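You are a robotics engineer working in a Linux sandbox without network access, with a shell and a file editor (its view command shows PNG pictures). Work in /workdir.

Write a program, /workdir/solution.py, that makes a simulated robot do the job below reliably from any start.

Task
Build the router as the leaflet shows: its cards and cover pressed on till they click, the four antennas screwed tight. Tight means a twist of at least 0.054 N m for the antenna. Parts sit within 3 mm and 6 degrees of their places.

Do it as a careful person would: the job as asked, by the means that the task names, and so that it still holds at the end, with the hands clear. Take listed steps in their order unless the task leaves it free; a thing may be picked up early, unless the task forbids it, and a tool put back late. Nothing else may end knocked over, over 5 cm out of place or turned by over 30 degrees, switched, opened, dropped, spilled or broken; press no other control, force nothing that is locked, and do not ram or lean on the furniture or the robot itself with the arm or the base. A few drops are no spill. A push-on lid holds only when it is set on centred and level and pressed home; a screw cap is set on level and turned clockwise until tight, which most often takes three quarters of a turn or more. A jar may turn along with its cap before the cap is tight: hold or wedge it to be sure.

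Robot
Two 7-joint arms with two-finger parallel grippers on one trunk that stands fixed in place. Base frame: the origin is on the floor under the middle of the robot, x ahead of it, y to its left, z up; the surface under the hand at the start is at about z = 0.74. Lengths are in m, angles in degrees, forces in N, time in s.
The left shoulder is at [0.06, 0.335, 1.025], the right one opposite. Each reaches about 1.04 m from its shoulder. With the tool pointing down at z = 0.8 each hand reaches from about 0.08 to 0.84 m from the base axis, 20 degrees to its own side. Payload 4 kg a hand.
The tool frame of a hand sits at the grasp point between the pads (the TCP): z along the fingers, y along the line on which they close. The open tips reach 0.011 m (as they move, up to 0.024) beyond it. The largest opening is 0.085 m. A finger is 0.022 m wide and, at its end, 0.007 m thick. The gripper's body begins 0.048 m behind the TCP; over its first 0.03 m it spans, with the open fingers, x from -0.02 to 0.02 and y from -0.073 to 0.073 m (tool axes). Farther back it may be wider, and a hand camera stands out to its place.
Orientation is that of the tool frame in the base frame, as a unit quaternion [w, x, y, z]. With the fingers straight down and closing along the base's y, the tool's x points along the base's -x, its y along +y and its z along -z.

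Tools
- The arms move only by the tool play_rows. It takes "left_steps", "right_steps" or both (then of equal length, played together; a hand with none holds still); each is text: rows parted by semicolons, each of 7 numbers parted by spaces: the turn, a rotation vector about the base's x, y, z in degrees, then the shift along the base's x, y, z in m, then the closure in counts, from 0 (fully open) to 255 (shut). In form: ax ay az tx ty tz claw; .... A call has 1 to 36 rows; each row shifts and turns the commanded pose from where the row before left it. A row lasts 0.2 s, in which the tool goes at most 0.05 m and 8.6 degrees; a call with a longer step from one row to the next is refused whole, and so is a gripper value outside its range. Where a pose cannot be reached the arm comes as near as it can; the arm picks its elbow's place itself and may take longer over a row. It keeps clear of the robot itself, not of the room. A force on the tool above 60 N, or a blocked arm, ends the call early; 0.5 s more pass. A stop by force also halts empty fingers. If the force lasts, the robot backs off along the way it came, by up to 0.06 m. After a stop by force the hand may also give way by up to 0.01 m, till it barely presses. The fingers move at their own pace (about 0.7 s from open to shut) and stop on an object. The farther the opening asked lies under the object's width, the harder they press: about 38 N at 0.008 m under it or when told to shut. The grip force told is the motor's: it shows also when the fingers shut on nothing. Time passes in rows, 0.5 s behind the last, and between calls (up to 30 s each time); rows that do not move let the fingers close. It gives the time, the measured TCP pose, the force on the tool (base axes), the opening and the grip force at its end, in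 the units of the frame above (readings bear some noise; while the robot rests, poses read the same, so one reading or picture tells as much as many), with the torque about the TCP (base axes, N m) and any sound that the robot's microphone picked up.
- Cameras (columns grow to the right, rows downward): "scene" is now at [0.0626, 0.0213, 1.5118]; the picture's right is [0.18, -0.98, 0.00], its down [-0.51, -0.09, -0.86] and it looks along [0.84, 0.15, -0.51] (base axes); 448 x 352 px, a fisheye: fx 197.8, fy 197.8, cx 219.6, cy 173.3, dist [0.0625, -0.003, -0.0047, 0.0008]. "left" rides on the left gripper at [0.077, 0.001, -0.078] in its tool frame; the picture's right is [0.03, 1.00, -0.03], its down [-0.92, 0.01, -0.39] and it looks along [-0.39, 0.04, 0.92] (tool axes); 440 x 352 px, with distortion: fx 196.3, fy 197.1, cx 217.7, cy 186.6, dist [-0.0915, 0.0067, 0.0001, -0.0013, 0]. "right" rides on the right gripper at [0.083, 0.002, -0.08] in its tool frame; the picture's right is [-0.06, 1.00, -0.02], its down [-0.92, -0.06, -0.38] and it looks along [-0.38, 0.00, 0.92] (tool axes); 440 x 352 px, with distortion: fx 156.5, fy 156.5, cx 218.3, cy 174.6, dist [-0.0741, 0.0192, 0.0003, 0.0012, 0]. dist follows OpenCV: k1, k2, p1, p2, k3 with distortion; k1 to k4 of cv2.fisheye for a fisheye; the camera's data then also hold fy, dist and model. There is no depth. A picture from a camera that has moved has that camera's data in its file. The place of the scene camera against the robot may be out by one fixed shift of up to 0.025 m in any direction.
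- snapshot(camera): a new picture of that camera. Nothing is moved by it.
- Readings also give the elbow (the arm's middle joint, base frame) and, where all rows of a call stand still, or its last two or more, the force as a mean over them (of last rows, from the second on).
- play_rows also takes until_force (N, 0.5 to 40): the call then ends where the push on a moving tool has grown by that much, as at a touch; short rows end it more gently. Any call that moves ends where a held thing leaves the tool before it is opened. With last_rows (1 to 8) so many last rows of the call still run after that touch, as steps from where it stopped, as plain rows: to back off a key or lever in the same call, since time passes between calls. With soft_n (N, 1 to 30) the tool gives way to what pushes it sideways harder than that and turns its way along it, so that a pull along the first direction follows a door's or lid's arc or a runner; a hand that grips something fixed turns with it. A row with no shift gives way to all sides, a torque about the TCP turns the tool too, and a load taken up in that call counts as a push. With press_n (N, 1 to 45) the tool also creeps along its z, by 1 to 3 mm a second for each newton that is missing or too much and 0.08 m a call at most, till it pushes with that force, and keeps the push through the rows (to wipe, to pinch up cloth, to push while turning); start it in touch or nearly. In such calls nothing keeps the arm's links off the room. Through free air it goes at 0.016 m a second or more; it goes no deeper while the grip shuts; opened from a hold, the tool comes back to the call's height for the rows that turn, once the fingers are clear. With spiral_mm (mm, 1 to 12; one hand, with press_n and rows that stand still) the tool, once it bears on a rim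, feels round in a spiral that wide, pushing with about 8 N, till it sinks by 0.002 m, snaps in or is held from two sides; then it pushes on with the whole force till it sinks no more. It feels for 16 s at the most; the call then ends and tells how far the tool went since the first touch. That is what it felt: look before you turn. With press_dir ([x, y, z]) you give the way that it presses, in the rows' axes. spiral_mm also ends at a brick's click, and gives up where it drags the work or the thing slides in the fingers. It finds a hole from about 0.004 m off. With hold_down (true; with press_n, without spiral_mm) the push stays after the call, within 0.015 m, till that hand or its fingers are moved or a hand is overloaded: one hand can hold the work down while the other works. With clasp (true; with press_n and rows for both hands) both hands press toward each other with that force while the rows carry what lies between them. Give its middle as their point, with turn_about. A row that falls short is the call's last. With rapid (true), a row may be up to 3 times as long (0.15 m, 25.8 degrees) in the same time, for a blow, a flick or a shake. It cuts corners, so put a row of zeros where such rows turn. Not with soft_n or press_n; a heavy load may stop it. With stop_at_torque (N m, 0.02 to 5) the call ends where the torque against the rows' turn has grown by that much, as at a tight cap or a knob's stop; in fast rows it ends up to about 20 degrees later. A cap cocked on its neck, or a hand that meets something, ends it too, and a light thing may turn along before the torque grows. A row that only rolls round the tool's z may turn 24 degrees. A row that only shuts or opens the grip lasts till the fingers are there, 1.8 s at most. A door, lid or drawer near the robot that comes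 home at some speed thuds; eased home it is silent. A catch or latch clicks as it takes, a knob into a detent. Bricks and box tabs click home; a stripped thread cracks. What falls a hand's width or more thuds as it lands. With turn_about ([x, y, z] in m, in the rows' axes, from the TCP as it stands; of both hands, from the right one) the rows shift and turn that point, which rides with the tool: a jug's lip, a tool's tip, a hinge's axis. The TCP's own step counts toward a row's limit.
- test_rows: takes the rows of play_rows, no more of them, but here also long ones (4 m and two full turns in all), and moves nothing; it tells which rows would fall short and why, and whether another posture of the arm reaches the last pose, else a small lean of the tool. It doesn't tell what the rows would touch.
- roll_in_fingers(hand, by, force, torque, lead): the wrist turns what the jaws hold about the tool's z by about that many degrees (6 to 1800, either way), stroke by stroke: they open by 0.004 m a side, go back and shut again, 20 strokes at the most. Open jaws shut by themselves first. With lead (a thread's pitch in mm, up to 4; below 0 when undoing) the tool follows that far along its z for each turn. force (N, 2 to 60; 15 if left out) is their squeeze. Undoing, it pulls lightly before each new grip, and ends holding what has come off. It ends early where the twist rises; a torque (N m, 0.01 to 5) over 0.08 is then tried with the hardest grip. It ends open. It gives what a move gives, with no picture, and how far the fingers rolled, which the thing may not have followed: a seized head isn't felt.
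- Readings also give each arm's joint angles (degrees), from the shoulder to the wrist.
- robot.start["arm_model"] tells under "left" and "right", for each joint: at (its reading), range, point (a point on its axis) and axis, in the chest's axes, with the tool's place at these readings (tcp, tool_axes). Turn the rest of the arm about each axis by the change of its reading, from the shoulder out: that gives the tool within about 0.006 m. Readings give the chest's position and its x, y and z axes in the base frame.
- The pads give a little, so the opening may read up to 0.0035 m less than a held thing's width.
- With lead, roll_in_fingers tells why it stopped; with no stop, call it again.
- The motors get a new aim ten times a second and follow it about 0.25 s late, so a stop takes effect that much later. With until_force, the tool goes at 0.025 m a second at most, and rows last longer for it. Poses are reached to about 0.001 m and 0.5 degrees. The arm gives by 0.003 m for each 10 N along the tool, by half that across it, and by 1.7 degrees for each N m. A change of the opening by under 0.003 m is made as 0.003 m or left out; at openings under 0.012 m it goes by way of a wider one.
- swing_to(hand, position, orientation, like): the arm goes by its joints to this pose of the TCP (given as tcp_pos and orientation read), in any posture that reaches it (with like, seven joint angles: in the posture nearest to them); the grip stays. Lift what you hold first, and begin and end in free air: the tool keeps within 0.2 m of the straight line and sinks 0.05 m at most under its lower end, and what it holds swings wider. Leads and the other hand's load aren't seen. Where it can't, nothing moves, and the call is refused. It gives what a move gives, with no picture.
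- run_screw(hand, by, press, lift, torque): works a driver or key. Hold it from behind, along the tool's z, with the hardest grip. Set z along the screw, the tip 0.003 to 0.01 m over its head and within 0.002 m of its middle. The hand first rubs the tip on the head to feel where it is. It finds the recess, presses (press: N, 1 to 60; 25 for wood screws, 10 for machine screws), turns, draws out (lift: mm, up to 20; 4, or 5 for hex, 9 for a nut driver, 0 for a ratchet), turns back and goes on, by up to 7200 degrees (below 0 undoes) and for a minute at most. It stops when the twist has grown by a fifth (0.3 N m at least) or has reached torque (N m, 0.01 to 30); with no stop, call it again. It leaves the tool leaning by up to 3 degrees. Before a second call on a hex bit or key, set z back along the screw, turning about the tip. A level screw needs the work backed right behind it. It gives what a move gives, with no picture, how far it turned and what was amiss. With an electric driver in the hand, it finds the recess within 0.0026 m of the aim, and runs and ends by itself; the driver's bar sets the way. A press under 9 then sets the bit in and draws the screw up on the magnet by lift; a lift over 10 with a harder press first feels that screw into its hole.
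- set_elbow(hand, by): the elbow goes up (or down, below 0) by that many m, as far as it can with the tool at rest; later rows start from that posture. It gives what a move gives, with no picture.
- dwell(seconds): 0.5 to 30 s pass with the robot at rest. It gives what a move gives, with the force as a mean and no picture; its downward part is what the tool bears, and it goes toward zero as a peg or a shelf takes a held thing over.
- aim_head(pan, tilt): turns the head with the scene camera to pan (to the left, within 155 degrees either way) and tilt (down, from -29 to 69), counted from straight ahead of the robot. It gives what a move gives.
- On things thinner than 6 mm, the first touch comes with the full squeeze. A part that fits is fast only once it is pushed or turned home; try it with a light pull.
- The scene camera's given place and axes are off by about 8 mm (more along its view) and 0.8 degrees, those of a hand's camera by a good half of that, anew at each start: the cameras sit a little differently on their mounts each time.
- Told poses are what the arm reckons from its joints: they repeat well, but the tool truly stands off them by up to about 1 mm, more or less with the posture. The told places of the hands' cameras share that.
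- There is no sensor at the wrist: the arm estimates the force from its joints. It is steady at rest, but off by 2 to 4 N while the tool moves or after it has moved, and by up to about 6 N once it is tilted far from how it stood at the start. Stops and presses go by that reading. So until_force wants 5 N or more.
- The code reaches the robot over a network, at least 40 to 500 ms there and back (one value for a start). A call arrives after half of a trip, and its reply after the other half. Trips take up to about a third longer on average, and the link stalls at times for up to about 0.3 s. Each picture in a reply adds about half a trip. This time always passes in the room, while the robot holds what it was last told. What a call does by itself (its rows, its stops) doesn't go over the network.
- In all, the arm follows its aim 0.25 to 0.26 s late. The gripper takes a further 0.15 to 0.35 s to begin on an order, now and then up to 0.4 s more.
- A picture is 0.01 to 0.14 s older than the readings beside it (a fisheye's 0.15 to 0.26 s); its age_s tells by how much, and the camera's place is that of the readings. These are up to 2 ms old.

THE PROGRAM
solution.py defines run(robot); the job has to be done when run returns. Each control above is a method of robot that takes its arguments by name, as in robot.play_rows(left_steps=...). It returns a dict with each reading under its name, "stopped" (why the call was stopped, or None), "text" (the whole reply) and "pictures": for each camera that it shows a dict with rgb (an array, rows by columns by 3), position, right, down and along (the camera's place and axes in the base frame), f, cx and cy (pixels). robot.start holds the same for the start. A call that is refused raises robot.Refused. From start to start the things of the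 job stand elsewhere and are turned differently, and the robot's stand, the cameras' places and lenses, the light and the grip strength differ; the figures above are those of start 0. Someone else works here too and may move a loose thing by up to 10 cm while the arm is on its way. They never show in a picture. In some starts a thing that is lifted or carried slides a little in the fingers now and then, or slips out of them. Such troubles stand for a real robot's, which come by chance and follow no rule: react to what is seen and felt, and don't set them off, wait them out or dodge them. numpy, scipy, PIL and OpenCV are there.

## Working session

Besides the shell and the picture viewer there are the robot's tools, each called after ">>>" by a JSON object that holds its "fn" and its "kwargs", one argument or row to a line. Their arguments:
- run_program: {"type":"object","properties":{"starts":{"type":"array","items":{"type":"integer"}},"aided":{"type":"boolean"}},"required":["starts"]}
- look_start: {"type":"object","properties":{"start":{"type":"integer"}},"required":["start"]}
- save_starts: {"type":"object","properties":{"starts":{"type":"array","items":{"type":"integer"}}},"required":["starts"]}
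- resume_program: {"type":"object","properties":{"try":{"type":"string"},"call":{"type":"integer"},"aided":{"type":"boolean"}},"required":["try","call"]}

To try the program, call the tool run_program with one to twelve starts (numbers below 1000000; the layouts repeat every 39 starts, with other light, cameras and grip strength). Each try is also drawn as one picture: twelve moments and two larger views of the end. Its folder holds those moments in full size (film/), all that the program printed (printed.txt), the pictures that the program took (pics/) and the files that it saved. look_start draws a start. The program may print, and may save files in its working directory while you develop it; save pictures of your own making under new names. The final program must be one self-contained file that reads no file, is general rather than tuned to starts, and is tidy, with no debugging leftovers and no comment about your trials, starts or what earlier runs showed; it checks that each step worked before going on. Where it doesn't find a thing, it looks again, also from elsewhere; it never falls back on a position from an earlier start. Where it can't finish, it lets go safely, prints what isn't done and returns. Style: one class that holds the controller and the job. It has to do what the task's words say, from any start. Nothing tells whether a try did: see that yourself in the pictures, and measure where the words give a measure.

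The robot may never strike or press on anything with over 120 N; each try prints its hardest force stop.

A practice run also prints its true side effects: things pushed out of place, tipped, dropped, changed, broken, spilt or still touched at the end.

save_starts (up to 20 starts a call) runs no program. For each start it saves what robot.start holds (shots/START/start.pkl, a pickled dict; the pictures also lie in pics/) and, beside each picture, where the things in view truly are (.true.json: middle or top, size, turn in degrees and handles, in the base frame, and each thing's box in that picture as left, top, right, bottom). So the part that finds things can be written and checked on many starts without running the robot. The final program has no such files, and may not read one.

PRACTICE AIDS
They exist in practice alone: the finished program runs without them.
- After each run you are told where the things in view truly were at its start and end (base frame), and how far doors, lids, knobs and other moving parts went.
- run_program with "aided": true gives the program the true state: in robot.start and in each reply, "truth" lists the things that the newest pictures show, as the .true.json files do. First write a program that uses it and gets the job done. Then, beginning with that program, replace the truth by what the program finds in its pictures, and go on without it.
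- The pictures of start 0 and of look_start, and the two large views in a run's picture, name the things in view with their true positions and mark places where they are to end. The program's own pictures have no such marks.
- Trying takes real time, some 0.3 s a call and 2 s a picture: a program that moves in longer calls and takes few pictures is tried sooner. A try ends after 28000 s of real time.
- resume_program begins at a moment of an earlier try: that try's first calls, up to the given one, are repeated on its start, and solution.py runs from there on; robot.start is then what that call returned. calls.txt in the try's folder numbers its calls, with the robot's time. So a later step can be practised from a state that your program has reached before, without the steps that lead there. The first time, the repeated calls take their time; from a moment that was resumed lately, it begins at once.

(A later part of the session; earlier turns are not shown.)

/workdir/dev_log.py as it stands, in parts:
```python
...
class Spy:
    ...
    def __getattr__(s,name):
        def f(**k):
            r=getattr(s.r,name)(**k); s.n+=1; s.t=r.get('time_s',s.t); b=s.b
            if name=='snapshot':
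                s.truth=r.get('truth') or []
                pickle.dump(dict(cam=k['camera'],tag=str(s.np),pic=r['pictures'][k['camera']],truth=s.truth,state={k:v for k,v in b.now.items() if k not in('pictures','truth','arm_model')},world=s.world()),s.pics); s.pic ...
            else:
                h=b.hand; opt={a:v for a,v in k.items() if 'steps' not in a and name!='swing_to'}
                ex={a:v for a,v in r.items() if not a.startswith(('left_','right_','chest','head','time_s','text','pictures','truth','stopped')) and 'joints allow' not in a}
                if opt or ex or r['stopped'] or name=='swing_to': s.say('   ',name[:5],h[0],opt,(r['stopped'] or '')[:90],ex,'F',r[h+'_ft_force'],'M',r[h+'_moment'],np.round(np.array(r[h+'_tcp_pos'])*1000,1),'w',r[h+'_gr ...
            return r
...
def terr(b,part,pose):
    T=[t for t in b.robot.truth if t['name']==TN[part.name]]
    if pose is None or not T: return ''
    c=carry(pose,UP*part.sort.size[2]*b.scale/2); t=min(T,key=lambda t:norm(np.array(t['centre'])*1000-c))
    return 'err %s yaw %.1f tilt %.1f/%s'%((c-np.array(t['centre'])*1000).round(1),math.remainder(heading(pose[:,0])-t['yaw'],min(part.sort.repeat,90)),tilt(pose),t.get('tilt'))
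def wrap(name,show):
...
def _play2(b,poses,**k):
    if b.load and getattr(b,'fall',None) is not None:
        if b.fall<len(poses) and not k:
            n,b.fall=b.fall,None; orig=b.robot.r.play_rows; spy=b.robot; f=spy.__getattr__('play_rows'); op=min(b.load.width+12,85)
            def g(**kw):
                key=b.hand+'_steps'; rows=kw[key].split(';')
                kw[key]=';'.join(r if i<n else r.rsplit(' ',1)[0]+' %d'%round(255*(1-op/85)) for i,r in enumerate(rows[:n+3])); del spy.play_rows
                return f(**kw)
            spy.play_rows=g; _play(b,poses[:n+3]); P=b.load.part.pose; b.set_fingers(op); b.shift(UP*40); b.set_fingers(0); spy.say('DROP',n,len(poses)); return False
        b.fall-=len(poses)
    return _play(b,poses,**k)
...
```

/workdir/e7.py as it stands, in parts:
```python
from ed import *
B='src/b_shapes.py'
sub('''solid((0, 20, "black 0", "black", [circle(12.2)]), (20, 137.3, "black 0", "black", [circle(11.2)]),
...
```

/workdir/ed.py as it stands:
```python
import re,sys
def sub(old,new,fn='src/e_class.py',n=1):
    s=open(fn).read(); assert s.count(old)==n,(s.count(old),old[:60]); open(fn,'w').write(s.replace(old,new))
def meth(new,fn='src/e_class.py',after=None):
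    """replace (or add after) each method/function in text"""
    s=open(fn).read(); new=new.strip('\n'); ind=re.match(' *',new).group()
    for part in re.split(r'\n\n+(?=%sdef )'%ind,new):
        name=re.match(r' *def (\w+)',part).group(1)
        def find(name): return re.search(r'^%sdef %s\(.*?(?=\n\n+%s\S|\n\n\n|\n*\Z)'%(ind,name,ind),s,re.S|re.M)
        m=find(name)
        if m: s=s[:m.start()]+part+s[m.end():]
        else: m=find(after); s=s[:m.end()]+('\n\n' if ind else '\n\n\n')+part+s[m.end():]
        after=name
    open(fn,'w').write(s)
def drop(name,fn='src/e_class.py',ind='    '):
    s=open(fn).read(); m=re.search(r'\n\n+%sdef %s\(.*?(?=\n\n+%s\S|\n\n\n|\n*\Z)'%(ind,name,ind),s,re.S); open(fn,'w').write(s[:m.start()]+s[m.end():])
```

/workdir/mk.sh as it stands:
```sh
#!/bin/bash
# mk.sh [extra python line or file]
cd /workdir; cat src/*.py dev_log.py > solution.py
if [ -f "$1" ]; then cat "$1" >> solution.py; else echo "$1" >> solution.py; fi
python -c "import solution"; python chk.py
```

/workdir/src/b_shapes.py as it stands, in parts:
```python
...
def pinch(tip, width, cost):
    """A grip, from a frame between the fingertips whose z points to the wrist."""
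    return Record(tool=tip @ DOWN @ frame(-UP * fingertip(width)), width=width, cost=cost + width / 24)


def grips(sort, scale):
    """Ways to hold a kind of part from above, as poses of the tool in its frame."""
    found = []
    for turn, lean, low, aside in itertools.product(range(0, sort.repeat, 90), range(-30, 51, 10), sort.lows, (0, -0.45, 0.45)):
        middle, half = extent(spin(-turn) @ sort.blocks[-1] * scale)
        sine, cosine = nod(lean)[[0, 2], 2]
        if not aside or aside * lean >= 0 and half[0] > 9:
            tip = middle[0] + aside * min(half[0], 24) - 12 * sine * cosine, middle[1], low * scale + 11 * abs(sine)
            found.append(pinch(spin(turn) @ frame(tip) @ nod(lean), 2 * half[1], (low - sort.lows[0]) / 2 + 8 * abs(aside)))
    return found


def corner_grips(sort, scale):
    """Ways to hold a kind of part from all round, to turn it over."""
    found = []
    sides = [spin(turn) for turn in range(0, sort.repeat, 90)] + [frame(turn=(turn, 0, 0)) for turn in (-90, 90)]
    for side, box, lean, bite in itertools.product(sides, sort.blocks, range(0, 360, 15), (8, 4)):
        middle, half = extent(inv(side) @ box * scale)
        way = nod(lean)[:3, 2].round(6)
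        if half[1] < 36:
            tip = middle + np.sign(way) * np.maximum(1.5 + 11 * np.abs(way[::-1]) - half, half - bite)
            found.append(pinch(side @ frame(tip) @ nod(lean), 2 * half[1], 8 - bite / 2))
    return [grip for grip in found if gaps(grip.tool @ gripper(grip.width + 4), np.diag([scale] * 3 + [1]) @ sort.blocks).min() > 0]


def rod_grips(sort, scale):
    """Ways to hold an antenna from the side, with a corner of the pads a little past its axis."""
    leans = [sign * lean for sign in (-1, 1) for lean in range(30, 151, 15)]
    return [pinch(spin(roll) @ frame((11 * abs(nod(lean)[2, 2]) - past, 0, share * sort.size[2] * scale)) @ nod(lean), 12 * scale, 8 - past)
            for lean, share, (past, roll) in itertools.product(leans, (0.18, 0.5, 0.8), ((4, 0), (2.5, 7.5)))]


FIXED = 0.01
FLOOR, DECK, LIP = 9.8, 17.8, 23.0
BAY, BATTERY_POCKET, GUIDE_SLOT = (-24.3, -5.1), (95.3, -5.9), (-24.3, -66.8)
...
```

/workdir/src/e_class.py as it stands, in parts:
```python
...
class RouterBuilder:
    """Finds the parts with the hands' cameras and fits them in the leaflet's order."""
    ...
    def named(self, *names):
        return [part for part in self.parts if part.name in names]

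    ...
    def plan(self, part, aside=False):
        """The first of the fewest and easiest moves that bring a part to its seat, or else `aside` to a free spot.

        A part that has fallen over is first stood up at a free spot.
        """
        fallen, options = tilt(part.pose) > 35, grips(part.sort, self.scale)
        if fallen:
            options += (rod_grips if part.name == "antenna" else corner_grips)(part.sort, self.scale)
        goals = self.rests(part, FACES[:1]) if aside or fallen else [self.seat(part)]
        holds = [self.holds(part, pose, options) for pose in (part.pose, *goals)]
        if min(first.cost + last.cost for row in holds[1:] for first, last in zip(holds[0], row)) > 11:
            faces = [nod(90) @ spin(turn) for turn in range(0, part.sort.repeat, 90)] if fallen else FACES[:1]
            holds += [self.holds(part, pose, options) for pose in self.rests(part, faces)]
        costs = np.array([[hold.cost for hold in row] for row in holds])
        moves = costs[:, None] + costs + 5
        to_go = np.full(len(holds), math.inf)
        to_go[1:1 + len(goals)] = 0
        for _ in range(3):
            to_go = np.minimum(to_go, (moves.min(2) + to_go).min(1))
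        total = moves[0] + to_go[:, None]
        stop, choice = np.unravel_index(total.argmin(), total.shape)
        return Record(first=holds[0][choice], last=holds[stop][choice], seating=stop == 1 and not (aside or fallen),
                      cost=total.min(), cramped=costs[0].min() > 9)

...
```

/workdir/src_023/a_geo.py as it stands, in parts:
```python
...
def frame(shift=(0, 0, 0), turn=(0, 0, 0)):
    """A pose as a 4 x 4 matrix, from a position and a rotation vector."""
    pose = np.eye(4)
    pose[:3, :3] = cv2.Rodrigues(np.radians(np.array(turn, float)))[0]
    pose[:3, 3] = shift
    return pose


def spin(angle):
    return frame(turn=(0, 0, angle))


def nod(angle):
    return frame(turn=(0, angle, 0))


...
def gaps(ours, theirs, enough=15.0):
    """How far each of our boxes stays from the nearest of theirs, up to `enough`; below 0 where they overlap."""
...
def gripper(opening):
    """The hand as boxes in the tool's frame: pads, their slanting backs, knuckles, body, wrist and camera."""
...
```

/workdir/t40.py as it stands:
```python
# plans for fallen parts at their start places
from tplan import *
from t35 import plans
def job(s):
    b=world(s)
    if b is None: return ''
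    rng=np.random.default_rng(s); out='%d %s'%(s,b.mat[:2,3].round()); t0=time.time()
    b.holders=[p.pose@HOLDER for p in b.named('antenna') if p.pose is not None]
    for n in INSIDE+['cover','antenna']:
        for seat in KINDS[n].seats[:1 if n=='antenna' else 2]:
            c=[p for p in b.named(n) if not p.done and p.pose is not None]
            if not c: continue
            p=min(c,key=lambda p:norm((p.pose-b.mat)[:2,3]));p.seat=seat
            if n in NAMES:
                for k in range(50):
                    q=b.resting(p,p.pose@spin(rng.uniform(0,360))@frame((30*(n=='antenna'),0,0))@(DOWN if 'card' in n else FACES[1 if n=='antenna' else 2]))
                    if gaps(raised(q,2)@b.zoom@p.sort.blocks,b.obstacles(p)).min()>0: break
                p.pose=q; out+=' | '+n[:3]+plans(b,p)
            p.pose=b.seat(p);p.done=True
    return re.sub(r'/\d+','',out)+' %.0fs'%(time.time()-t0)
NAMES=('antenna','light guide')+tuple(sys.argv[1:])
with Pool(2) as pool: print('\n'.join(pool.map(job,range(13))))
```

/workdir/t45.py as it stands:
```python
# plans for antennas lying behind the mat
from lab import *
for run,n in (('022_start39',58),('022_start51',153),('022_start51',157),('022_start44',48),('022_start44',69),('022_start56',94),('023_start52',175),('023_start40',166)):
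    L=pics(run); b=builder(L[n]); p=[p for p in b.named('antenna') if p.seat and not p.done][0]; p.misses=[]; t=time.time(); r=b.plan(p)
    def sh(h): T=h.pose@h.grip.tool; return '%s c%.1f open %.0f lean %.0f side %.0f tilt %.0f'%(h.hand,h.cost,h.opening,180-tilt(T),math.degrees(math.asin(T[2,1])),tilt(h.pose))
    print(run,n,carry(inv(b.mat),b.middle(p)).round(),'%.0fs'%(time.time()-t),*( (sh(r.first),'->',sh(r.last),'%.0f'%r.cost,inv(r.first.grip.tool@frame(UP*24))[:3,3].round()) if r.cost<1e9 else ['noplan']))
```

```bash
cd /workdir && python - <<'E'
from ed import *
meth('''
def rod_grips(sort, scale):
    """Ways to hold an antenna from the side, with a corner of the pads a little past its axis."""
    found = []
    for side, lean, share, (past, roll) in itertools.product((-1, 1), range(30, 151, 15), (0.18, 0.5, 0.8), ((4, 0), (2.5, 7.5))):
        tip = side * (11 * abs(nod(lean)[2, 2]) - past), 0, share * sort.size[2] * scale
        found.append(pinch(spin(roll) @ frame(tip) @ nod(side * lean), 12 * scale, 8 - past))
    return found
''',fn='src/b_shapes.py')
sub('''    return [grip for grip in found if gaps(grip.tool @ gripper(grip.width + 4), np.diag([scale] * 3 + [1]) @ sort.blocks).min() > 0]''','    return found',fn='src/b_shapes.py')
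sub('''            options += (rod_grips if part.name == "antenna" else corner_grips)(part.sort, self.scale)
''','''            options += [grip for grip in (rod_grips if part.name == "antenna" else corner_grips)(part.sort, self.scale)
                        if gaps(grip.tool @ gripper(grip.width + 4), self.zoom @ part.sort.blocks).min() > 0]
''')
E
python t45.py; timeout 500 python t40.py | cut -c1-200
```

```text
022_start39 58 [-46. 145.  -1.] 1s left c12.8 open 18 lean 31 side -7 tilt 90 -> left c6.2 open 27 lean 31 side 7 tilt 90 50 [-58.   0. -30.]
022_start51 153 [-87. 181.  -1.] 1s left c33.3 open 16 lean 27 side -23 tilt 90 -> left c18.5 open 28 lean 75 side -0 tilt 0 57 [-23.  -0.   7.]
022_start51 157 [-87. 188.  -1.] 1s right c42.6 open 16 lean 37 side -22 tilt 90 -> right c13.2 open 28 lean 60 side 0 tilt 0 61 [-91.   0.  56.]
022_start44 48 [ -9. 171.  -1.] 1s left c19.3 open 28 lean 45 side 0 tilt 90 -> left c16.5 open 28 lean 45 side 0 tilt 0 41 [71.  0. 77.]
022_start44 69 [-185.   20.    5.] 1s left c3.4 open 28 lean 8 side -8 tilt 90 -> left c3.8 open 28 lean 8 side 8 tilt 90 39 [-24.   0.  -2.]
022_start56 94 [-139.   39.   33.] 1s left c10.4 open 28 lean 35 side 14 tilt 107 -> left c17.6 open 28 lean 75 side -0 tilt 0 33 [-67.   0.  17.]
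023_start52 175 [-226.   88.    6.] 2s left c2.7 open 28 lean 1 side -0 tilt 91 -> left c23.9 open 28 lean 90 side 0 tilt 0 32 [-70.   0.  -4.]
023_start40 166 [-41. 152.  -1.] 2s left c11.8 open 24 lean 17 side -8 tilt 90 -> left c4.2 open 28 lean 17 side 8 tilt 90 47 [-108.    0.  -28.]
0 [690.  49.] | lig NONE | ant R60(12)>R-30(9)t0 3s
1 [608.  44.] | lig R-30(10)>R60(14)t0 | ant L0(5)>L0(3)t90 L-30(9)>L60(12)t0 5s
2 [633. -50.] | lig L45(9)>L-45(18)t0 | ant R60(13)>R-30(10)t0 3s
3 [606.  -7.] | lig R15(3)>R15(3)t90 R60(13)>R-30(10)t0 | ant R-30(10)>R60(12)t0 5s
4 [612.  44.] | lig R0(3)>R0(3)t90 R-30(10)>R60(13)t0 | ant L-31(10)>L60(13)t0 4s
5 [561.  63.] | lig R-30(10)>R60(13)t0 | ant R-30(10)>R60(12)t0 3s
6 [614. -12.] | lig R60(14)>R-30(10)t0 | ant L-41(18)>L60(12)t0 3s
7 [612. -51.] | lig R-30(11)>R60(15)t0 | ant R-30(9)>R60(12)t0 4s
8 [672.  -7.] | lig R-30(10)>R60(14)t0 | ant R-30(9)>R60(12)t0 3s
9 [601.  60.] | lig R0(3)>R0(3)t90 R60(14)>R-30(10)t0 | ant R-30(9)>R60(12)t0 5s
10 [636. -15.] | lig R-30(10)>R60(14)t0 | ant L0(3)>L0(3)t90 R-30(9)>R60(12)t0 5s
11 [607.  84.] | lig R0(3)>R0(3)t90 R-30(10)>R60(14)t0 | ant L-31(19)>L60(13)t0 5s
12 [653.   7.] | lig R0(3)>R0(3)t90 R60(13)>R-30(10)t0 | ant L-15(5)>L75(18)t0 5s
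```

```bash
cd /workdir && sed -i "s/and 'joints allow' not in a}/and 'joints allow' not in a and 'stops so' not in a}/" dev_log.py && cat >> dev_log.py <<'E'
_screw=RouterBuilder.screw; NOSCREW=False
RouterBuilder.screw=lambda b,p: True if NOSCREW and sum(q.done for q in b.named('antenna'))<3 else _screw(b,p)
wrap('straddle',lambda b,r,pre,p,g:('%.1f'%r,terr(b,p,p.pose)))
E
bash mk.sh "GO_ON=True; DROP=1; DROP_ONLY=('antenna',); EARLY=0.0; SKIP=INSIDE; NOSCREW=True"; cat sm.py | head -40
```

```text
# one line per part: compact story
import re,sys
def nums(s): return [float(x) for x in re.findall(r'-?\d+\.?\d*(?:e-?\d+)?',s)]
def short(o):
    if not ALL: o=re.sub(r' (f|sp|h)-?[\d.]+|(?<=ok)\(.*?\)','',o)
    o=re.sub(r'\?{4,}',lambda m:'?%d'%len(m[0]),o)
    return re.sub(r'( [^()]{3,30}?)\1{2,}',lambda m:m[1]+'*%d'%(len(m[0])//len(m[1])),o)[:200]
ALL='-a' in sys.argv
for r in sys.argv[1+ALL:]:
    print('#',r.split('/')[-1]); out='';held=False
    for l in open(r+'/moves.txt'):
        m=re.match(r'\[(\d+) p(\d+) t(\d+)\] +(.*)',l)
        if not m: continue
        t=m[4]; br=re.findall(r'\[(.*?)\]',t)
        if t.startswith('==='):
            if out and (ALL or re.search('[?]|NO|no|SLIP|STOP|FAIL|rest|DROP',out)): print(short(out))
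            out=' %s@%s '%(t.split()[2][:4],m[1])
        elif not out: continue
        elif t.startswith('plan'): out+='noplan ' if 'cost' not in t else t.split(' cost')[0].split()[-1][0].upper()+('' if t.endswith('True') else 'rest')+' '
        elif t.startswith('take'): held=' True' in t; out+='' if held else 'notake '
        elif t.startswith('check_load'):
            v=nums(br[0]); out+='ld%.1f,%.1f '%(v[0],v[1]) if max(map(abs,v[:2]))>1 else ''
        elif t.startswith('feel') and held: out+='f%.1f '%nums(br[0])[2]; held=False
        elif 'spiral' in t: out+='sp%s '%('%.1f'%(1000*nums(br[1])[2]) if 'went' in t else '')
        elif t.startswith('sits'):
            v=nums(br[0]); w=t.split()
            if abs(v[0])+abs(v[1])<30: out+='%s(%.1f %.1f %.1f/%s) '%('ok' if 'True' in t else 'NO',*v,w[-2]) if 'True' not in t or v[2] or max(map(abs,v))>1 else 'ok '
        elif t.startswith('height'): out+='h%.1f '%nums(t)[0]
        elif t.startswith('DROP'): out+='DROP '
        elif t.startswith('pick_out'): out=out.rstrip()+'? '
        elif t.startswith(('press','screw')): out+='' if 'True' in t else 'NOT-FAST '
        elif t.startswith(('FAILED','CRASH')): out+='FAILED '
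        if 'heard' in t: out+=re.search(r"'heard': '(.*?)'",t)[1][:12]+(re.search(r"'press_n': (\d+)",t) or [0,''])[1]+' '
        if 'left the tool' in t: out+='SLIP '
        if re.search('blocked|above 60|could not',t): out+='STOP '
    print(short(out))
```

>>> {"fn": "run_program", "kwargs": {
  "starts": [117,79,80,81,82,83,86,90,92,94,96,97],
  "aided": true
}}

```text
start 117: the program ran to its end; ended at 386 s after 183 calls; force stops 0; side effects: none; picture: runs/024_start117/film.png
truly, at the start (base frame, m): main board middle [0.517, -0.246, 0.76], turned -96.0 degrees; copper heat sink middle [0.763, -0.149, 0.755], turned 64.0 degrees; small heat sink middle [0.669, -0.172, 0.754], turned -71.0 degrees; small heat sink middle [0.619, -0.167, 0.754], turned -113.0 degrees; cooling fan middle [0.624, -0.293, 0.753], turned 164.0 degrees; backup battery middle [0.569, -0.395, 0.748], turned -179.0 degrees; light guide middle [0.819, -0.201, 0.749], turned -74.0 degrees; blue radio card middle [0.784, -0.302, 0.751], turned 2.0 degrees; red radio card middle [0.806, -0.372, 0.744], turned -63.0 degrees; yellow radio card middle [0.714, -0.32, 0.751], turned 145.0 degrees; router cover middle [0.602, 0.322, 0.761], turned -95.0 degrees; antenna middle [0.759, 0.402, 0.812], turned -69.0 degrees; antenna middle [0.739, 0.36, 0.812], turned 148.0 degrees; antenna middle [0.759, 0.273, 0.812], turned -144.0 degrees; antenna middle [0.75, 0.23, 0.812], turned -93.0 degrees
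truly, at the end (base frame, m): main board middle [0.517, -0.246, 0.76], turned -96.0 degrees; copper heat sink middle [0.763, -0.149, 0.755], turned 64.0 degrees; small heat sink middle [0.669, -0.172, 0.754], turned -71.0 degrees; small heat sink middle [0.619, -0.167, 0.754], turned -113.0 degrees; cooling fan middle [0.624, -0.293, 0.753], turned 164.0 degrees; backup battery middle [0.569, -0.395, 0.748], turned -179.0 degrees; light guide middle [0.819, -0.201, 0.749], turned -74.0 degrees; blue radio card middle [0.784, -0.302, 0.751], turned 2.0 degrees; red radio card middle [0.806, -0.372, 0.744], turned -63.0 degrees; yellow radio card middle [0.714, -0.32, 0.751], turned 145.0 degrees; router cover middle [0.679, 0.05, 0.778], turned 87.0 degrees; antenna middle [0.818, 0.158, 0.758], turned -65.0 degrees; antenna middle [0.831, 0.099, 0.75], turned -47.0 degrees; antenna middle [0.751, 0.017, 0.832], turned -162.0 degrees; antenna middle [0.748, -0.04, 0.832], turned -116.0 degrees
antenna FAILED used"])
Refused: steps must be text of numbers, spaces and semicolons
antenna FAILED used"])
Refused: steps must be text of numbers, spaces and semicolons
antenna FAILED used"])
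Refused: steps must be text of numbers, spaces and semicolons
antenna FAILED used"])
Refused: steps must be text of numbers, spaces and semicolons
Not done: main board, battery, blue card, red card, yellow card, copper heat sink, fan, light guide, small heat sink, small heat sink.
wall 634 sim 386 pics 60

start 79: the program ran to its end; ended at 547 s after 249 calls; force stops 0; side effects: none; picture: runs/024_start79/film.png
truly, at the start (base frame, m): main board middle [0.42, -0.16, 0.767], turned -91.0 degrees; copper heat sink middle [0.632, -0.158, 0.765], turned 168.0 degrees; small heat sink middle [0.546, -0.275, 0.764], turned 12.0 degrees; small heat sink middle [0.484, -0.334, 0.764], turned 128.0 degrees; cooling fan middle [0.729, -0.296, 0.762], turned -4.0 degrees; backup battery middle [0.63, -0.315, 0.766], turned -132.0 degrees; light guide middle [0.711, -0.206, 0.766], turned 56.0 degrees; blue radio card middle [0.553, -0.166, 0.761], turned -131.0 degrees; red radio card middle [0.422, -0.321, 0.761], turned 125.0 degrees; yellow radio card middle [0.575, -0.338, 0.761], turned -99.0 degrees; router cover middle [0.49, 0.328, 0.772], turned -90.0 degrees; antenna middle [0.635, 0.414, 0.825], turned -68.0 degrees; antenna middle [0.626, 0.356, 0.825], turned -47.0 degrees; antenna middle [0.636, 0.289, 0.825], turned 46.0 degrees; antenna middle [0.656, 0.243, 0.825], turned -88.0 degrees; teal router board middle [0.568, 0.043, 0.759], turned -88.0 degrees
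truly, at the end (base frame, m): main board middle [0.42, -0.16, 0.767], turned -91.0 degrees; copper heat sink middle [0.632, -0.158, 0.765], turned 168.0 degrees; small heat sink middle [0.546, -0.275, 0.764], turned 12.0 degrees; small heat sink middle [0.484, -0.334, 0.764], turned 128.0 degrees; backup battery middle [0.631, -0.315, 0.766], turned -132.0 degrees; light guide middle [0.711, -0.207, 0.766], turned 56.0 degrees; blue radio card middle [0.553, -0.166, 0.761], turned -131.0 degrees; red radio card middle [0.422, -0.321, 0.761], turned 125.0 degrees; yellow radio card middle [0.575, -0.338, 0.761], turned -99.0 degrees; router cover middle [0.597, 0.043, 0.789], turned -88.0 degrees; antenna middle [0.673, 0.138, 0.847], turned -89.0 degrees; antenna middle [0.675, 0.077, 0.847], turned 21.0 degrees; antenna middle [0.677, 0.015, 0.847], turned 8.0 degrees; antenna middle [0.679, -0.046, 0.847], turned -100.0 degrees
antenna FAILED used"])
Refused: steps must be text of numbers, spaces and semicolons
antenna FAILED used"])
Refused: steps must be text of numbers, spaces and semicolons
antenna FAILED used"])
Refused: steps must be text of numbers, spaces and semicolons
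Not done: main board, battery, blue card, red card, yellow card, copper heat sink, fan, light guide, small heat sink, small heat sink.
wall 932 sim 547 pics 77

start 80: the program ran to its end; ended at 358 s after 176 calls; force stops 0; side effects: none; picture: runs/024_start80/film.png
truly, at the start (base frame, m): main board middle [0.511, -0.354, 0.759], turned -92.0 degrees; copper heat sink middle [0.694, -0.248, 0.753], turned 54.0 degrees; small heat sink middle [0.445, -0.218, 0.751], turned -103.0 degrees; small heat sink middle [0.736, -0.433, 0.751], turned 91.0 degrees; cooling fan middle [0.586, -0.439, 0.75], turned -28.0 degrees; backup battery middle [0.647, -0.462, 0.753], turned -120.0 degrees; light guide middle [0.761, -0.28, 0.746], turned 94.0 degrees; blue radio card middle [0.507, -0.487, 0.745], turned 167.0 degrees; red radio card middle [0.591, -0.212, 0.748], turned 162.0 degrees; yellow radio card middle [0.744, -0.486, 0.746], turned -140.0 degrees; router cover middle [0.537, 0.234, 0.759], turned -94.0 degrees; antenna middle [0.67, 0.321, 0.812], turned -21.0 degrees; antenna middle [0.674, 0.26, 0.812], turned -137.0 degrees; antenna middle [0.681, 0.174, 0.812], turned 114.0 degrees; antenna middle [0.693, 0.14, 0.812], turned -92.0 degrees; router shell middle [0.633, -0.05, 0.757], turned -92.0 degrees
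truly, at the end (base frame, m): main board middle [0.511, -0.354, 0.759], turned -92.0 degrees; copper heat sink middle [0.694, -0.248, 0.753], turned 54.0 degrees; small heat sink middle [0.445, -0.218, 0.751], turned -103.0 degrees; cooling fan middle [0.586, -0.439, 0.75], turned -28.0 degrees; backup battery middle [0.647, -0.462, 0.753], turned -120.0 degrees; light guide middle [0.769, -0.281, 0.746], turned 81.0 degrees; blue radio card middle [0.507, -0.487, 0.745], turned 167.0 degrees; red radio card middle [0.591, -0.212, 0.748], turned 162.0 degrees; router cover middle [0.622, -0.05, 0.777], turned -92.0 degrees; antenna middle [0.785, 0.069, 0.743], turned 171.0 degrees; antenna middle [0.7, -0.023, 0.832], turned -165.0 degrees; antenna middle [0.698, -0.082, 0.832], turned 88.0 degrees; antenna middle [0.768, -0.226, 0.743], turned 170.0 degrees
antenna FAILED used"])
Refused: steps must be text of numbers, spaces and semicolons
antenna FAILED used"])
Refused: steps must be text of numbers, spaces and semicolons
antenna FAILED used"])
Refused: steps must be text of numbers, spaces and semicolons
antenna FAILED used"])
Refused: steps must be text of numbers, spaces and semicolons
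Not done: main board, battery, blue card, red card, yellow card, copper heat sink, fan, light guide, small heat sink, small heat sink.
wall 587 sim 358 pics 58

start 81: the program ran to its end; ended at 364 s after 181 calls; force stops 0; side effects: none; picture: runs/024_start81/film.png
truly, at the start (base frame, m): main board middle [0.43, -0.366, 0.76], turned 92.0 degrees; copper heat sink middle [0.625, -0.321, 0.758], turned -165.0 degrees; small heat sink middle [0.724, -0.426, 0.757], turned -61.0 degrees; small heat sink middle [0.55, -0.419, 0.757], turned -171.0 degrees; cooling fan middle [0.594, -0.366, 0.755], turned 145.0 degrees; backup battery middle [0.752, -0.353, 0.757], turned 17.0 degrees; light guide middle [0.736, -0.298, 0.759], turned 70.0 degrees; blue radio card middle [0.587, -0.284, 0.754], turned -60.0 degrees; red radio card middle [0.409, -0.131, 0.754], turned -52.0 degrees; yellow radio card middle [0.393, -0.071, 0.75], turned 15.0 degrees; router cover middle [0.49, 0.269, 0.764], turned -90.0 degrees; antenna middle [0.667, 0.355, 0.817], turned 176.0 degrees; antenna middle [0.623, 0.299, 0.817], turned 62.0 degrees; antenna middle [0.644, 0.275, 0.817], turned -163.0 degrees; antenna middle [0.652, 0.187, 0.817], turned -88.0 degrees; router shell middle [0.606, -0.007, 0.762], turned -88.0 degrees
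truly, at the end (base frame, m): main board middle [0.43, -0.366, 0.76], turned 92.0 degrees; copper heat sink middle [0.625, -0.321, 0.758], turned -165.0 degrees; small heat sink middle [0.55, -0.418, 0.757], turned -171.0 degrees; cooling fan middle [0.594, -0.366, 0.755], turned 145.0 degrees; backup battery middle [0.752, -0.353, 0.756], turned 17.0 degrees; light guide middle [0.736, -0.298, 0.759], turned 70.0 degrees; blue radio card middle [0.587, -0.283, 0.754], turned -60.0 degrees; red radio card middle [0.41, -0.131, 0.754], turned -52.0 degrees; yellow radio card middle [0.393, -0.071, 0.75], turned 15.0 degrees; router cover middle [0.595, -0.007, 0.782], turned -88.0 degrees; antenna middle [0.669, 0.086, 0.837], turned 144.0 degrees; antenna middle [0.671, 0.026, 0.837], turned 35.0 degrees; antenna middle [0.673, -0.034, 0.837], turned 159.0 degrees; antenna middle [0.675, -0.094, 0.837], turned -115.0 degrees
antenna FAILED used"])
Refused: steps must be text of numbers, spaces and semicolons
antenna FAILED used"])
Refused: steps must be text of numbers, spaces and semicolons
antenna FAILED used"])
Refused: steps must be text of numbers, spaces and semicolons
antenna FAILED used"])
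Refused: steps must be text of numbers, spaces and semicolons
Not done: main board, battery, blue card, red card, yellow card, copper heat sink, fan, light guide, small heat sink, small heat sink.
wall 718 sim 364 pics 58

start 82: the program ran to its end; ended at 818 s after 328 calls; force stops 0; side effects: none; picture: runs/024_start82/film.png
truly, at the start (base frame, m): main board middle [0.49, -0.289, 0.76], turned -86.0 degrees; copper heat sink middle [0.64, -0.293, 0.754], turned -68.0 degrees; small heat sink middle [0.731, -0.25, 0.753], turned -111.0 degrees; small heat sink middle [0.732, -0.181, 0.753], turned 113.0 degrees; cooling fan middle [0.619, -0.347, 0.751], turned -102.0 degrees; backup battery middle [0.748, -0.364, 0.755], turned 90.0 degrees; light guide middle [0.695, -0.224, 0.755], turned 109.0 degrees; blue radio card middle [0.623, -0.232, 0.75], turned -109.0 degrees; red radio card middle [0.409, -0.126, 0.747], turned 122.0 degrees; yellow radio card middle [0.614, -0.403, 0.742], turned -18.0 degrees; router cover middle [0.485, 0.313, 0.76], turned -88.0 degrees; antenna middle [0.612, 0.413, 0.813], turned -165.0 degrees; antenna middle [0.63, 0.383, 0.813], turned -78.0 degrees; antenna middle [0.621, 0.31, 0.813], turned -127.0 degrees; antenna middle [0.649, 0.238, 0.813], turned -86.0 degrees; teal router board middle [0.574, 0.042, 0.749], turned -86.0 degrees
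truly, at the end (base frame, m): main board middle [0.49, -0.289, 0.76], turned -86.0 degrees; copper heat sink middle [0.64, -0.293, 0.754], turned -68.0 degrees; small heat sink middle [0.732, -0.181, 0.753], turned 113.0 degrees; cooling fan middle [0.619, -0.347, 0.751], turned -102.0 degrees; backup battery middle [0.748, -0.364, 0.755], turned 90.0 degrees; light guide middle [0.695, -0.224, 0.755], turned 109.0 degrees; blue radio card middle [0.623, -0.232, 0.75], turned -109.0 degrees; red radio card middle [0.409, -0.126, 0.747], turned 121.0 degrees; yellow radio card middle [0.614, -0.403, 0.742], turned -18.0 degrees; router cover middle [0.6, 0.043, 0.778], turned -85.0 degrees; antenna middle [0.669, 0.138, 0.833], turned 168.0 degrees; antenna middle [0.674, 0.079, 0.833], turned -57.0 degrees; antenna middle [0.679, 0.02, 0.833], turned -155.0 degrees; antenna middle [0.683, -0.039, 0.833], turned -91.0 degrees
antenna FAILED used"])
Refused: steps must be text of numbers, spaces and semicolons
antenna FAILED used"])
Refused: steps must be text of numbers, spaces and semicolons
antenna FAILED used"])
Refused: steps must be text of numbers, spaces and semicolons
Not done: main board, battery, blue card, red card, yellow card, copper heat sink, fan, light guide, small heat sink, small heat sink.
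wall 1359 sim 818 pics 111

start 83: the program ran to its end; ended at 723 s after 294 calls; force stops 0; side effects: none; picture: runs/024_start83/film.png
truly, at the start (base frame, m): main board middle [0.416, -0.317, 0.768], turned 87.0 degrees; copper heat sink middle [0.61, -0.104, 0.765], turned -53.0 degrees; small heat sink middle [0.501, -0.342, 0.764], turned -146.0 degrees; small heat sink middle [0.679, -0.119, 0.764], turned 79.0 degrees; cooling fan middle [0.638, -0.258, 0.762], turned 21.0 degrees; backup battery middle [0.697, -0.304, 0.766], turned 86.0 degrees; light guide middle [0.677, -0.169, 0.766], turned 81.0 degrees; blue radio card middle [0.607, -0.186, 0.761], turned 66.0 degrees; red radio card middle [0.701, -0.199, 0.761], turned 88.0 degrees; yellow radio card middle [0.55, -0.316, 0.761], turned 160.0 degrees; router cover middle [0.43, 0.322, 0.771], turned -86.0 degrees; antenna middle [0.563, 0.439, 0.822], turned -54.0 degrees; antenna middle [0.579, 0.399, 0.822], turned -26.0 degrees; antenna middle [0.569, 0.29, 0.822], turned -103.0 degrees; antenna middle [0.593, 0.254, 0.822], turned -84.0 degrees; teal router board middle [0.524, 0.059, 0.76], turned -84.0 degrees
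truly, at the end (base frame, m): main board middle [0.416, -0.317, 0.768], turned 87.0 degrees; copper heat sink middle [0.61, -0.104, 0.765], turned -53.0 degrees; small heat sink middle [0.501, -0.343, 0.764], turned -146.0 degrees; small heat sink middle [0.679, -0.119, 0.764], turned 79.0 degrees; cooling fan middle [0.638, -0.258, 0.762], turned 21.0 degrees; backup battery middle [0.697, -0.305, 0.766], turned 86.0 degrees; light guide middle [0.677, -0.169, 0.766], turned 81.0 degrees; blue radio card middle [0.607, -0.187, 0.761], turned 66.0 degrees; red radio card middle [0.701, -0.199, 0.761], turned 88.0 degrees; yellow radio card middle [0.55, -0.316, 0.761], turned 160.0 degrees; router cover middle [0.55, 0.062, 0.788], turned -84.0 degrees; antenna middle [0.686, 0.144, 0.77], turned 14.0 degrees; antenna middle [0.694, 0.137, 0.759], turned -6.0 degrees; antenna middle [0.628, 0.041, 0.843], turned -119.0 degrees; antenna middle [0.634, -0.016, 0.843], turned -70.0 degrees
antenna FAILED used"])
Refused: steps must be text of numbers, spaces and semicolons
antenna FAILED used"])
Refused: steps must be text of numbers, spaces and semicolons
antenna FAILED used"])
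Refused: steps must be text of numbers, spaces and semicolons
Not done: main board, battery, blue card, red card, yellow card, copper heat sink, fan, light guide, small heat sink, small heat sink.
wall 1113 sim 723 pics 94

start 86: the program ran to its end; ended at 500 s after 210 calls; force stops 0; side effects: none; picture: runs/024_start86/film.png
truly, at the start (base frame, m): main board middle [0.566, -0.426, 0.764], turned 153.0 degrees; copper heat sink middle [0.714, -0.179, 0.765], turned 25.0 degrees; small heat sink middle [0.785, -0.302, 0.764], turned -160.0 degrees; small heat sink middle [0.851, -0.229, 0.756], turned -92.0 degrees; cooling fan middle [0.646, -0.367, 0.762], turned 171.0 degrees; backup battery middle [0.723, -0.266, 0.766], turned -64.0 degrees; light guide middle [0.558, -0.268, 0.766], turned 69.0 degrees; blue radio card middle [0.894, -0.278, 0.753], turned 163.0 degrees; red radio card middle [0.552, -0.211, 0.761], turned 16.0 degrees; yellow radio card middle [0.665, -0.3, 0.761], turned -18.0 degrees; router cover middle [0.549, 0.26, 0.772], turned -88.0 degrees; antenna middle [0.707, 0.346, 0.823], turned -29.0 degrees; antenna middle [0.687, 0.281, 0.823], turned -129.0 degrees; antenna middle [0.682, 0.254, 0.823], turned -169.0 degrees; antenna middle [0.711, 0.185, 0.823], turned -86.0 degrees; teal router board middle [0.634, -0.01, 0.76], turned -86.0 degrees
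truly, at the end (base frame, m): main board middle [0.566, -0.426, 0.764], turned 153.0 degrees; copper heat sink middle [0.714, -0.179, 0.765], turned 25.0 degrees; small heat sink middle [0.785, -0.302, 0.764], turned -160.0 degrees; small heat sink middle [0.851, -0.229, 0.756], turned -92.0 degrees; cooling fan middle [0.646, -0.367, 0.762], turned 171.0 degrees; backup battery middle [0.723, -0.266, 0.766], turned -64.0 degrees; light guide middle [0.558, -0.268, 0.766], turned 69.0 degrees; red radio card middle [0.552, -0.211, 0.761], turned 16.0 degrees; yellow radio card middle [0.665, -0.3, 0.761], turned -18.0 degrees; router cover middle [0.661, -0.008, 0.789], turned -86.0 degrees; antenna middle [0.792, 0.101, 0.804], turned -60.0 degrees; antenna middle [0.735, 0.026, 0.843], turned -162.0 degrees; antenna middle [0.739, -0.033, 0.843], turned 124.0 degrees; antenna middle [0.743, -0.091, 0.843], turned -95.0 degrees
antenna FAILED used"])
Refused: steps must be text of numbers, spaces and semicolons
antenna FAILED used"])
Refused: steps must be text of numbers, spaces and semicolons
antenna FAILED used"])
Refused: steps must be text of numbers, spaces and semicolons
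antenna FAILED used"])
Refused: steps must be text of numbers, spaces and semicolons
Not done: main board, battery, blue card, red card, yellow card, copper heat sink, fan, light guide, small heat sink, small heat sink.
wall 914 sim 500 pics 72

start 90: the program ran to its end; ended at 358 s after 180 calls; force stops 0; side effects: none; picture: runs/024_start90/film.png
truly, at the start (base frame, m): main board middle [0.533, -0.284, 0.764], turned -167.0 degrees; copper heat sink middle [0.703, -0.158, 0.76], turned 101.0 degrees; small heat sink middle [0.426, -0.252, 0.751], turned -80.0 degrees; small heat sink middle [0.657, -0.372, 0.759], turned 89.0 degrees; cooling fan middle [0.678, -0.303, 0.757], turned 131.0 degrees; backup battery middle [0.729, -0.343, 0.761], turned 131.0 degrees; light guide middle [0.75, -0.2, 0.761], turned 84.0 degrees; blue radio card middle [0.73, -0.409, 0.756], turned 109.0 degrees; red radio card middle [0.657, -0.409, 0.756], turned 159.0 degrees; yellow radio card middle [0.611, -0.349, 0.756], turned -83.0 degrees; router cover middle [0.564, 0.289, 0.766], turned -95.0 degrees; antenna middle [0.742, 0.363, 0.818], turned -168.0 degrees; antenna middle [0.737, 0.292, 0.818], turned 4.0 degrees; antenna middle [0.719, 0.232, 0.818], turned 104.0 degrees; antenna middle [0.716, 0.193, 0.818], turned -93.0 degrees; teal router board middle [0.615, 0.009, 0.755], turned -93.0 degrees
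truly, at the end (base frame, m): main board middle [0.533, -0.284, 0.764], turned -167.0 degrees; copper heat sink middle [0.703, -0.158, 0.76], turned 101.0 degrees; small heat sink middle [0.426, -0.252, 0.751], turned -80.0 degrees; small heat sink middle [0.657, -0.373, 0.759], turned 89.0 degrees; backup battery middle [0.729, -0.343, 0.761], turned 131.0 degrees; light guide middle [0.75, -0.2, 0.761], turned 84.0 degrees; blue radio card middle [0.73, -0.409, 0.756], turned 109.0 degrees; red radio card middle [0.657, -0.409, 0.756], turned 159.0 degrees; yellow radio card middle [0.611, -0.349, 0.756], turned -83.0 degrees; router cover middle [0.642, 0.007, 0.784], turned -93.0 degrees; antenna middle [0.787, 0.076, 0.794], turned -132.0 degrees; antenna middle [0.783, 0.021, 0.796], turned 43.0 degrees; antenna middle [0.778, -0.06, 0.763], turned 53.0 degrees; antenna middle [0.713, -0.085, 0.839], turned -132.0 degrees
antenna FAILED used"])
Refused: steps must be text of numbers, spaces and semicolons
antenna FAILED used"])
Refused: steps must be text of numbers, spaces and semicolons
antenna FAILED used"])
Refused: steps must be text of numbers, spaces and semicolons
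antenna FAILED used"])
Refused: steps must be text of numbers, spaces and semicolons
Not done: main board, battery, blue card, red card, yellow card, copper heat sink, fan, light guide, small heat sink, small heat sink.
wall 678 sim 358 pics 58

start 92: the program ran to its end; ended at 352 s after 184 calls; force stops 0; side effects: none; picture: runs/024_start92/film.png
truly, at the start (base frame, m): main board middle [0.573, -0.175, 0.769], turned 79.0 degrees; copper heat sink middle [0.744, -0.066, 0.764], turned 47.0 degrees; small heat sink middle [0.769, -0.211, 0.762], turned -145.0 degrees; small heat sink middle [0.875, -0.28, 0.755], turned -39.0 degrees; cooling fan middle [0.716, -0.269, 0.761], turned -89.0 degrees; backup battery middle [0.777, -0.266, 0.764], turned 92.0 degrees; light guide middle [0.688, -0.228, 0.765], turned -21.0 degrees; blue radio card middle [0.504, 0.047, 0.757], turned -60.0 degrees; red radio card middle [0.684, -0.068, 0.759], turned 27.0 degrees; yellow radio card middle [0.746, -0.166, 0.759], turned 65.0 degrees; router cover middle [0.594, 0.382, 0.77], turned -89.0 degrees; antenna middle [0.759, 0.466, 0.822], turned 10.0 degrees; antenna middle [0.734, 0.433, 0.822], turned -170.0 degrees; antenna middle [0.731, 0.385, 0.822], turned -168.0 degrees; antenna middle [0.755, 0.304, 0.822], turned -87.0 degrees
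truly, at the end (base frame, m): main board middle [0.573, -0.175, 0.769], turned 79.0 degrees; copper heat sink middle [0.744, -0.066, 0.764], turned 47.0 degrees; backup battery middle [0.777, -0.266, 0.764], turned 92.0 degrees; light guide middle [0.688, -0.228, 0.765], turned -21.0 degrees; blue radio card middle [0.504, 0.047, 0.757], turned -60.0 degrees; red radio card middle [0.684, -0.068, 0.759], turned 27.0 degrees; router cover middle [0.702, 0.112, 0.787], turned 93.0 degrees; antenna middle [0.8, 0.209, 0.837], turned -21.0 degrees; antenna middle [0.847, 0.175, 0.759], turned -44.0 degrees; antenna middle [0.779, 0.087, 0.842], turned 169.0 degrees; antenna middle [0.782, 0.028, 0.842], turned -102.0 degrees
antenna FAILED used"])
Refused: steps must be text of numbers, spaces and semicolons
antenna FAILED used"])
Refused: steps must be text of numbers, spaces and semicolons
antenna FAILED used"])
Refused: steps must be text of numbers, spaces and semicolons
antenna FAILED used"])
Refused: steps must be text of numbers, spaces and semicolons
Not done: main board, battery, blue card, red card, yellow card, copper heat sink, fan, light guide, small heat sink, small heat sink.
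wall 663 sim 352 pics 58

start 94: the program ran to its end; ended at 381 s after 183 calls; force stops 0; side effects: none; picture: runs/024_start94/film.png
truly, at the start (base frame, m): main board middle [0.471, -0.21, 0.753], turned -73.0 degrees; copper heat sink middle [0.708, -0.306, 0.747], turned -105.0 degrees; small heat sink middle [0.753, -0.264, 0.746], turned 140.0 degrees; small heat sink middle [0.631, -0.13, 0.746], turned -56.0 degrees; cooling fan middle [0.568, -0.294, 0.744], turned -104.0 degrees; backup battery middle [0.794, -0.37, 0.745], turned -137.0 degrees; light guide middle [0.741, -0.204, 0.748], turned 65.0 degrees; blue radio card middle [0.62, -0.205, 0.743], turned 78.0 degrees; red radio card middle [0.478, -0.424, 0.735], turned 37.0 degrees; yellow radio card middle [0.62, -0.364, 0.743], turned -161.0 degrees; router cover middle [0.508, 0.305, 0.753], turned -89.0 degrees; antenna middle [0.641, 0.384, 0.805], turned -115.0 degrees; antenna middle [0.681, 0.331, 0.805], turned 18.0 degrees; antenna middle [0.648, 0.306, 0.805], turned 110.0 degrees; antenna middle [0.67, 0.228, 0.805], turned -87.0 degrees; teal router board middle [0.591, 0.033, 0.741], turned -87.0 degrees
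truly, at the end (base frame, m): main board middle [0.471, -0.21, 0.753], turned -73.0 degrees; copper heat sink middle [0.708, -0.307, 0.747], turned -105.0 degrees; small heat sink middle [0.631, -0.13, 0.746], turned -56.0 degrees; cooling fan middle [0.569, -0.294, 0.744], turned -104.0 degrees; backup battery middle [0.794, -0.37, 0.745], turned -137.0 degrees; light guide middle [0.741, -0.205, 0.748], turned 65.0 degrees; blue radio card middle [0.62, -0.205, 0.743], turned 78.0 degrees; red radio card middle [0.478, -0.424, 0.735], turned 37.0 degrees; yellow radio card middle [0.62, -0.364, 0.743], turned -161.0 degrees; router cover middle [0.618, 0.034, 0.771], turned -87.0 degrees; antenna middle [0.755, 0.106, 0.757], turned -108.0 degrees; antenna middle [0.756, 0.038, 0.755], turned 107.0 degrees; antenna middle [0.782, 0.052, 0.741], turned -20.0 degrees; antenna middle [0.749, -0.15, 0.745], turned -20.0 degrees
antenna FAILED used"])
Refused: steps must be text of numbers, spaces and semicolons
antenna FAILED used"])
Refused: steps must be text of numbers, spaces and semicolons
antenna FAILED used"])
Refused: steps must be text of numbers, spaces and semicolons
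antenna FAILED used"])
Refused: steps must be text of numbers, spaces and semicolons
Not done: main board, battery, blue card, red card, yellow card, copper heat sink, fan, light guide, small heat sink, small heat sink.
wall 704 sim 381 pics 58

start 96: the program ran to its end; ended at 365 s after 185 calls; force stops 0; side effects: none; picture: runs/024_start96/film.png
truly, at the start (base frame, m): main board middle [0.506, -0.211, 0.754], turned 100.0 degrees; copper heat sink middle [0.706, -0.222, 0.749], turned -164.0 degrees; small heat sink middle [0.776, -0.26, 0.748], turned 43.0 degrees; small heat sink middle [0.765, -0.449, 0.748], turned -156.0 degrees; cooling fan middle [0.618, -0.3, 0.746], turned -122.0 degrees; backup battery middle [0.811, -0.366, 0.747], turned -4.0 degrees; light guide middle [0.719, -0.419, 0.75], turned -47.0 degrees; blue radio card middle [0.765, -0.376, 0.745], turned -105.0 degrees; red radio card middle [0.612, -0.375, 0.745], turned 135.0 degrees; yellow radio card middle [0.641, -0.412, 0.745], turned 137.0 degrees; router cover middle [0.616, 0.262, 0.756], turned -97.0 degrees; antenna middle [0.784, 0.315, 0.81], turned 112.0 degrees; antenna middle [0.757, 0.28, 0.81], turned -131.0 degrees; antenna middle [0.749, 0.227, 0.81], turned 149.0 degrees; antenna middle [0.772, 0.158, 0.81], turned -95.0 degrees; teal router board middle [0.66, -0.031, 0.743], turned -95.0 degrees
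truly, at the end (base frame, m): main board middle [0.506, -0.211, 0.754], turned 100.0 degrees; copper heat sink middle [0.706, -0.222, 0.749], turned -164.0 degrees; small heat sink middle [0.776, -0.26, 0.748], turned 43.0 degrees; cooling fan middle [0.618, -0.3, 0.746], turned -122.0 degrees; backup battery middle [0.811, -0.366, 0.747], turned -5.0 degrees; blue radio card middle [0.765, -0.376, 0.745], turned -105.0 degrees; red radio card middle [0.612, -0.375, 0.745], turned 135.0 degrees; yellow radio card middle [0.641, -0.412, 0.745], turned 137.0 degrees; router cover middle [0.688, -0.034, 0.774], turned -95.0 degrees; antenna middle [0.776, 0.051, 0.831], turned 99.0 degrees; antenna middle [0.77, -0.01, 0.831], turned -155.0 degrees; antenna middle [0.765, -0.072, 0.831], turned 129.0 degrees; antenna middle [0.76, -0.133, 0.831], turned -112.0 degrees
antenna FAILED used"])
Refused: steps must be text of numbers, spaces and semicolons
antenna FAILED used"])
Refused: steps must be text of numbers, spaces and semicolons
antenna FAILED used"])
Refused: steps must be text of numbers, spaces and semicolons
antenna FAILED used"])
Refused: steps must be text of numbers, spaces and semicolons
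Not done: main board, battery, blue card, red card, yellow card, copper heat sink, fan, light guide, small heat sink, small heat sink.
wall 683 sim 365 pics 58

start 97: the program ran to its end; ended at 442 s after 197 calls; force stops 0; side effects: none; picture: runs/024_start97/film.png
truly, at the start (base frame, m): main board middle [0.497, -0.22, 0.769], turned 41.0 degrees; copper heat sink middle [0.617, -0.254, 0.763], turned 46.0 degrees; small heat sink middle [0.753, -0.321, 0.761], turned -152.0 degrees; small heat sink middle [0.584, -0.103, 0.761], turned 56.0 degrees; cooling fan middle [0.595, -0.304, 0.76], turned 80.0 degrees; backup battery middle [0.641, -0.105, 0.763], turned -2.0 degrees; light guide middle [0.719, -0.109, 0.764], turned 111.0 degrees; blue radio card middle [0.667, -0.199, 0.758], turned 128.0 degrees; red radio card middle [0.727, -0.237, 0.758], turned 16.0 degrees; yellow radio card middle [0.572, -0.361, 0.758], turned -144.0 degrees; router cover middle [0.523, 0.359, 0.769], turned -90.0 degrees; antenna middle [0.681, 0.43, 0.823], turned -120.0 degrees; antenna middle [0.69, 0.381, 0.823], turned -107.0 degrees; antenna middle [0.699, 0.309, 0.823], turned -154.0 degrees; antenna middle [0.689, 0.274, 0.823], turned -88.0 degrees; teal router board middle [0.6, 0.074, 0.757], turned -88.0 degrees
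truly, at the end (base frame, m): main board middle [0.497, -0.22, 0.769], turned 41.0 degrees; copper heat sink middle [0.617, -0.254, 0.763], turned 46.0 degrees; small heat sink middle [0.584, -0.103, 0.761], turned 56.0 degrees; cooling fan middle [0.595, -0.304, 0.76], turned 80.0 degrees; backup battery middle [0.641, -0.105, 0.763], turned -2.0 degrees; light guide middle [0.719, -0.109, 0.764], turned 111.0 degrees; blue radio card middle [0.667, -0.199, 0.758], turned 128.0 degrees; red radio card middle [0.727, -0.237, 0.758], turned 16.0 degrees; yellow radio card middle [0.572, -0.361, 0.758], turned -144.0 degrees; router cover middle [0.629, 0.075, 0.787], turned 92.0 degrees; antenna middle [0.78, 0.256, 0.752], turned -1.0 degrees; antenna middle [0.707, 0.108, 0.844], turned -121.0 degrees; antenna middle [0.709, 0.046, 0.844], turned 179.0 degrees; antenna middle [0.71, -0.015, 0.844], turned -124.0 degrees
antenna FAILED used"])
Refused: steps must be text of numbers, spaces and semicolons
antenna FAILED used"])
Refused: steps must be text of numbers, spaces and semicolons
antenna FAILED used"])
Refused: steps must be text of numbers, spaces and semicolons
antenna FAILED used"])
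Refused: steps must be text of numbers, spaces and semicolons
Not done: main board, battery, blue card, red card, yellow card, copper heat sink, fan, light guide, small heat sink, small heat sink.
wall 779 sim 441 pics 62
```

```bash
cd /workdir && sed -i "s/if b.fall<len(poses) and not k:/if 0<=b.fall<len(poses) and not set(k)-{'slack'}:/" dev_log.py && grep -n "b.fall<len" dev_log.py && bash mk.sh "GO_ON=True; DROP=1; DROP_ONLY=('antenna',); EARLY=0.0; SKIP=INSIDE; NOSCREW=True"; python sm.py runs/024_start79 runs/024_start82 runs/024_start83 | grep DROP; grep -h "line_up" runs/024_*/moves.txt | python -c "
import sys,re,numpy as np
a=np.array([re.search(r'line_up \[(.*)\]',l)[1].split() for l in sys.stdin],float); print(len(a),np.percentile(np.hypot(a[:,0],a[:,1]),[50,90,100]).round(2),np.percentile(a[:,2],[0,10,50,90,100]).round(2))"; rm -rf runs/024_*/pics runs/024_*/film; df -h /workdir | tail -1
```

```text
90:        if 0<=b.fall<len(poses) and not set(k)-{'slack'}:
85 [0.24 0.59 1.08] [-1.84 -1.17 -0.18  0.75  1.55]
/dev/vda        252G   12G   71G  14% /
```

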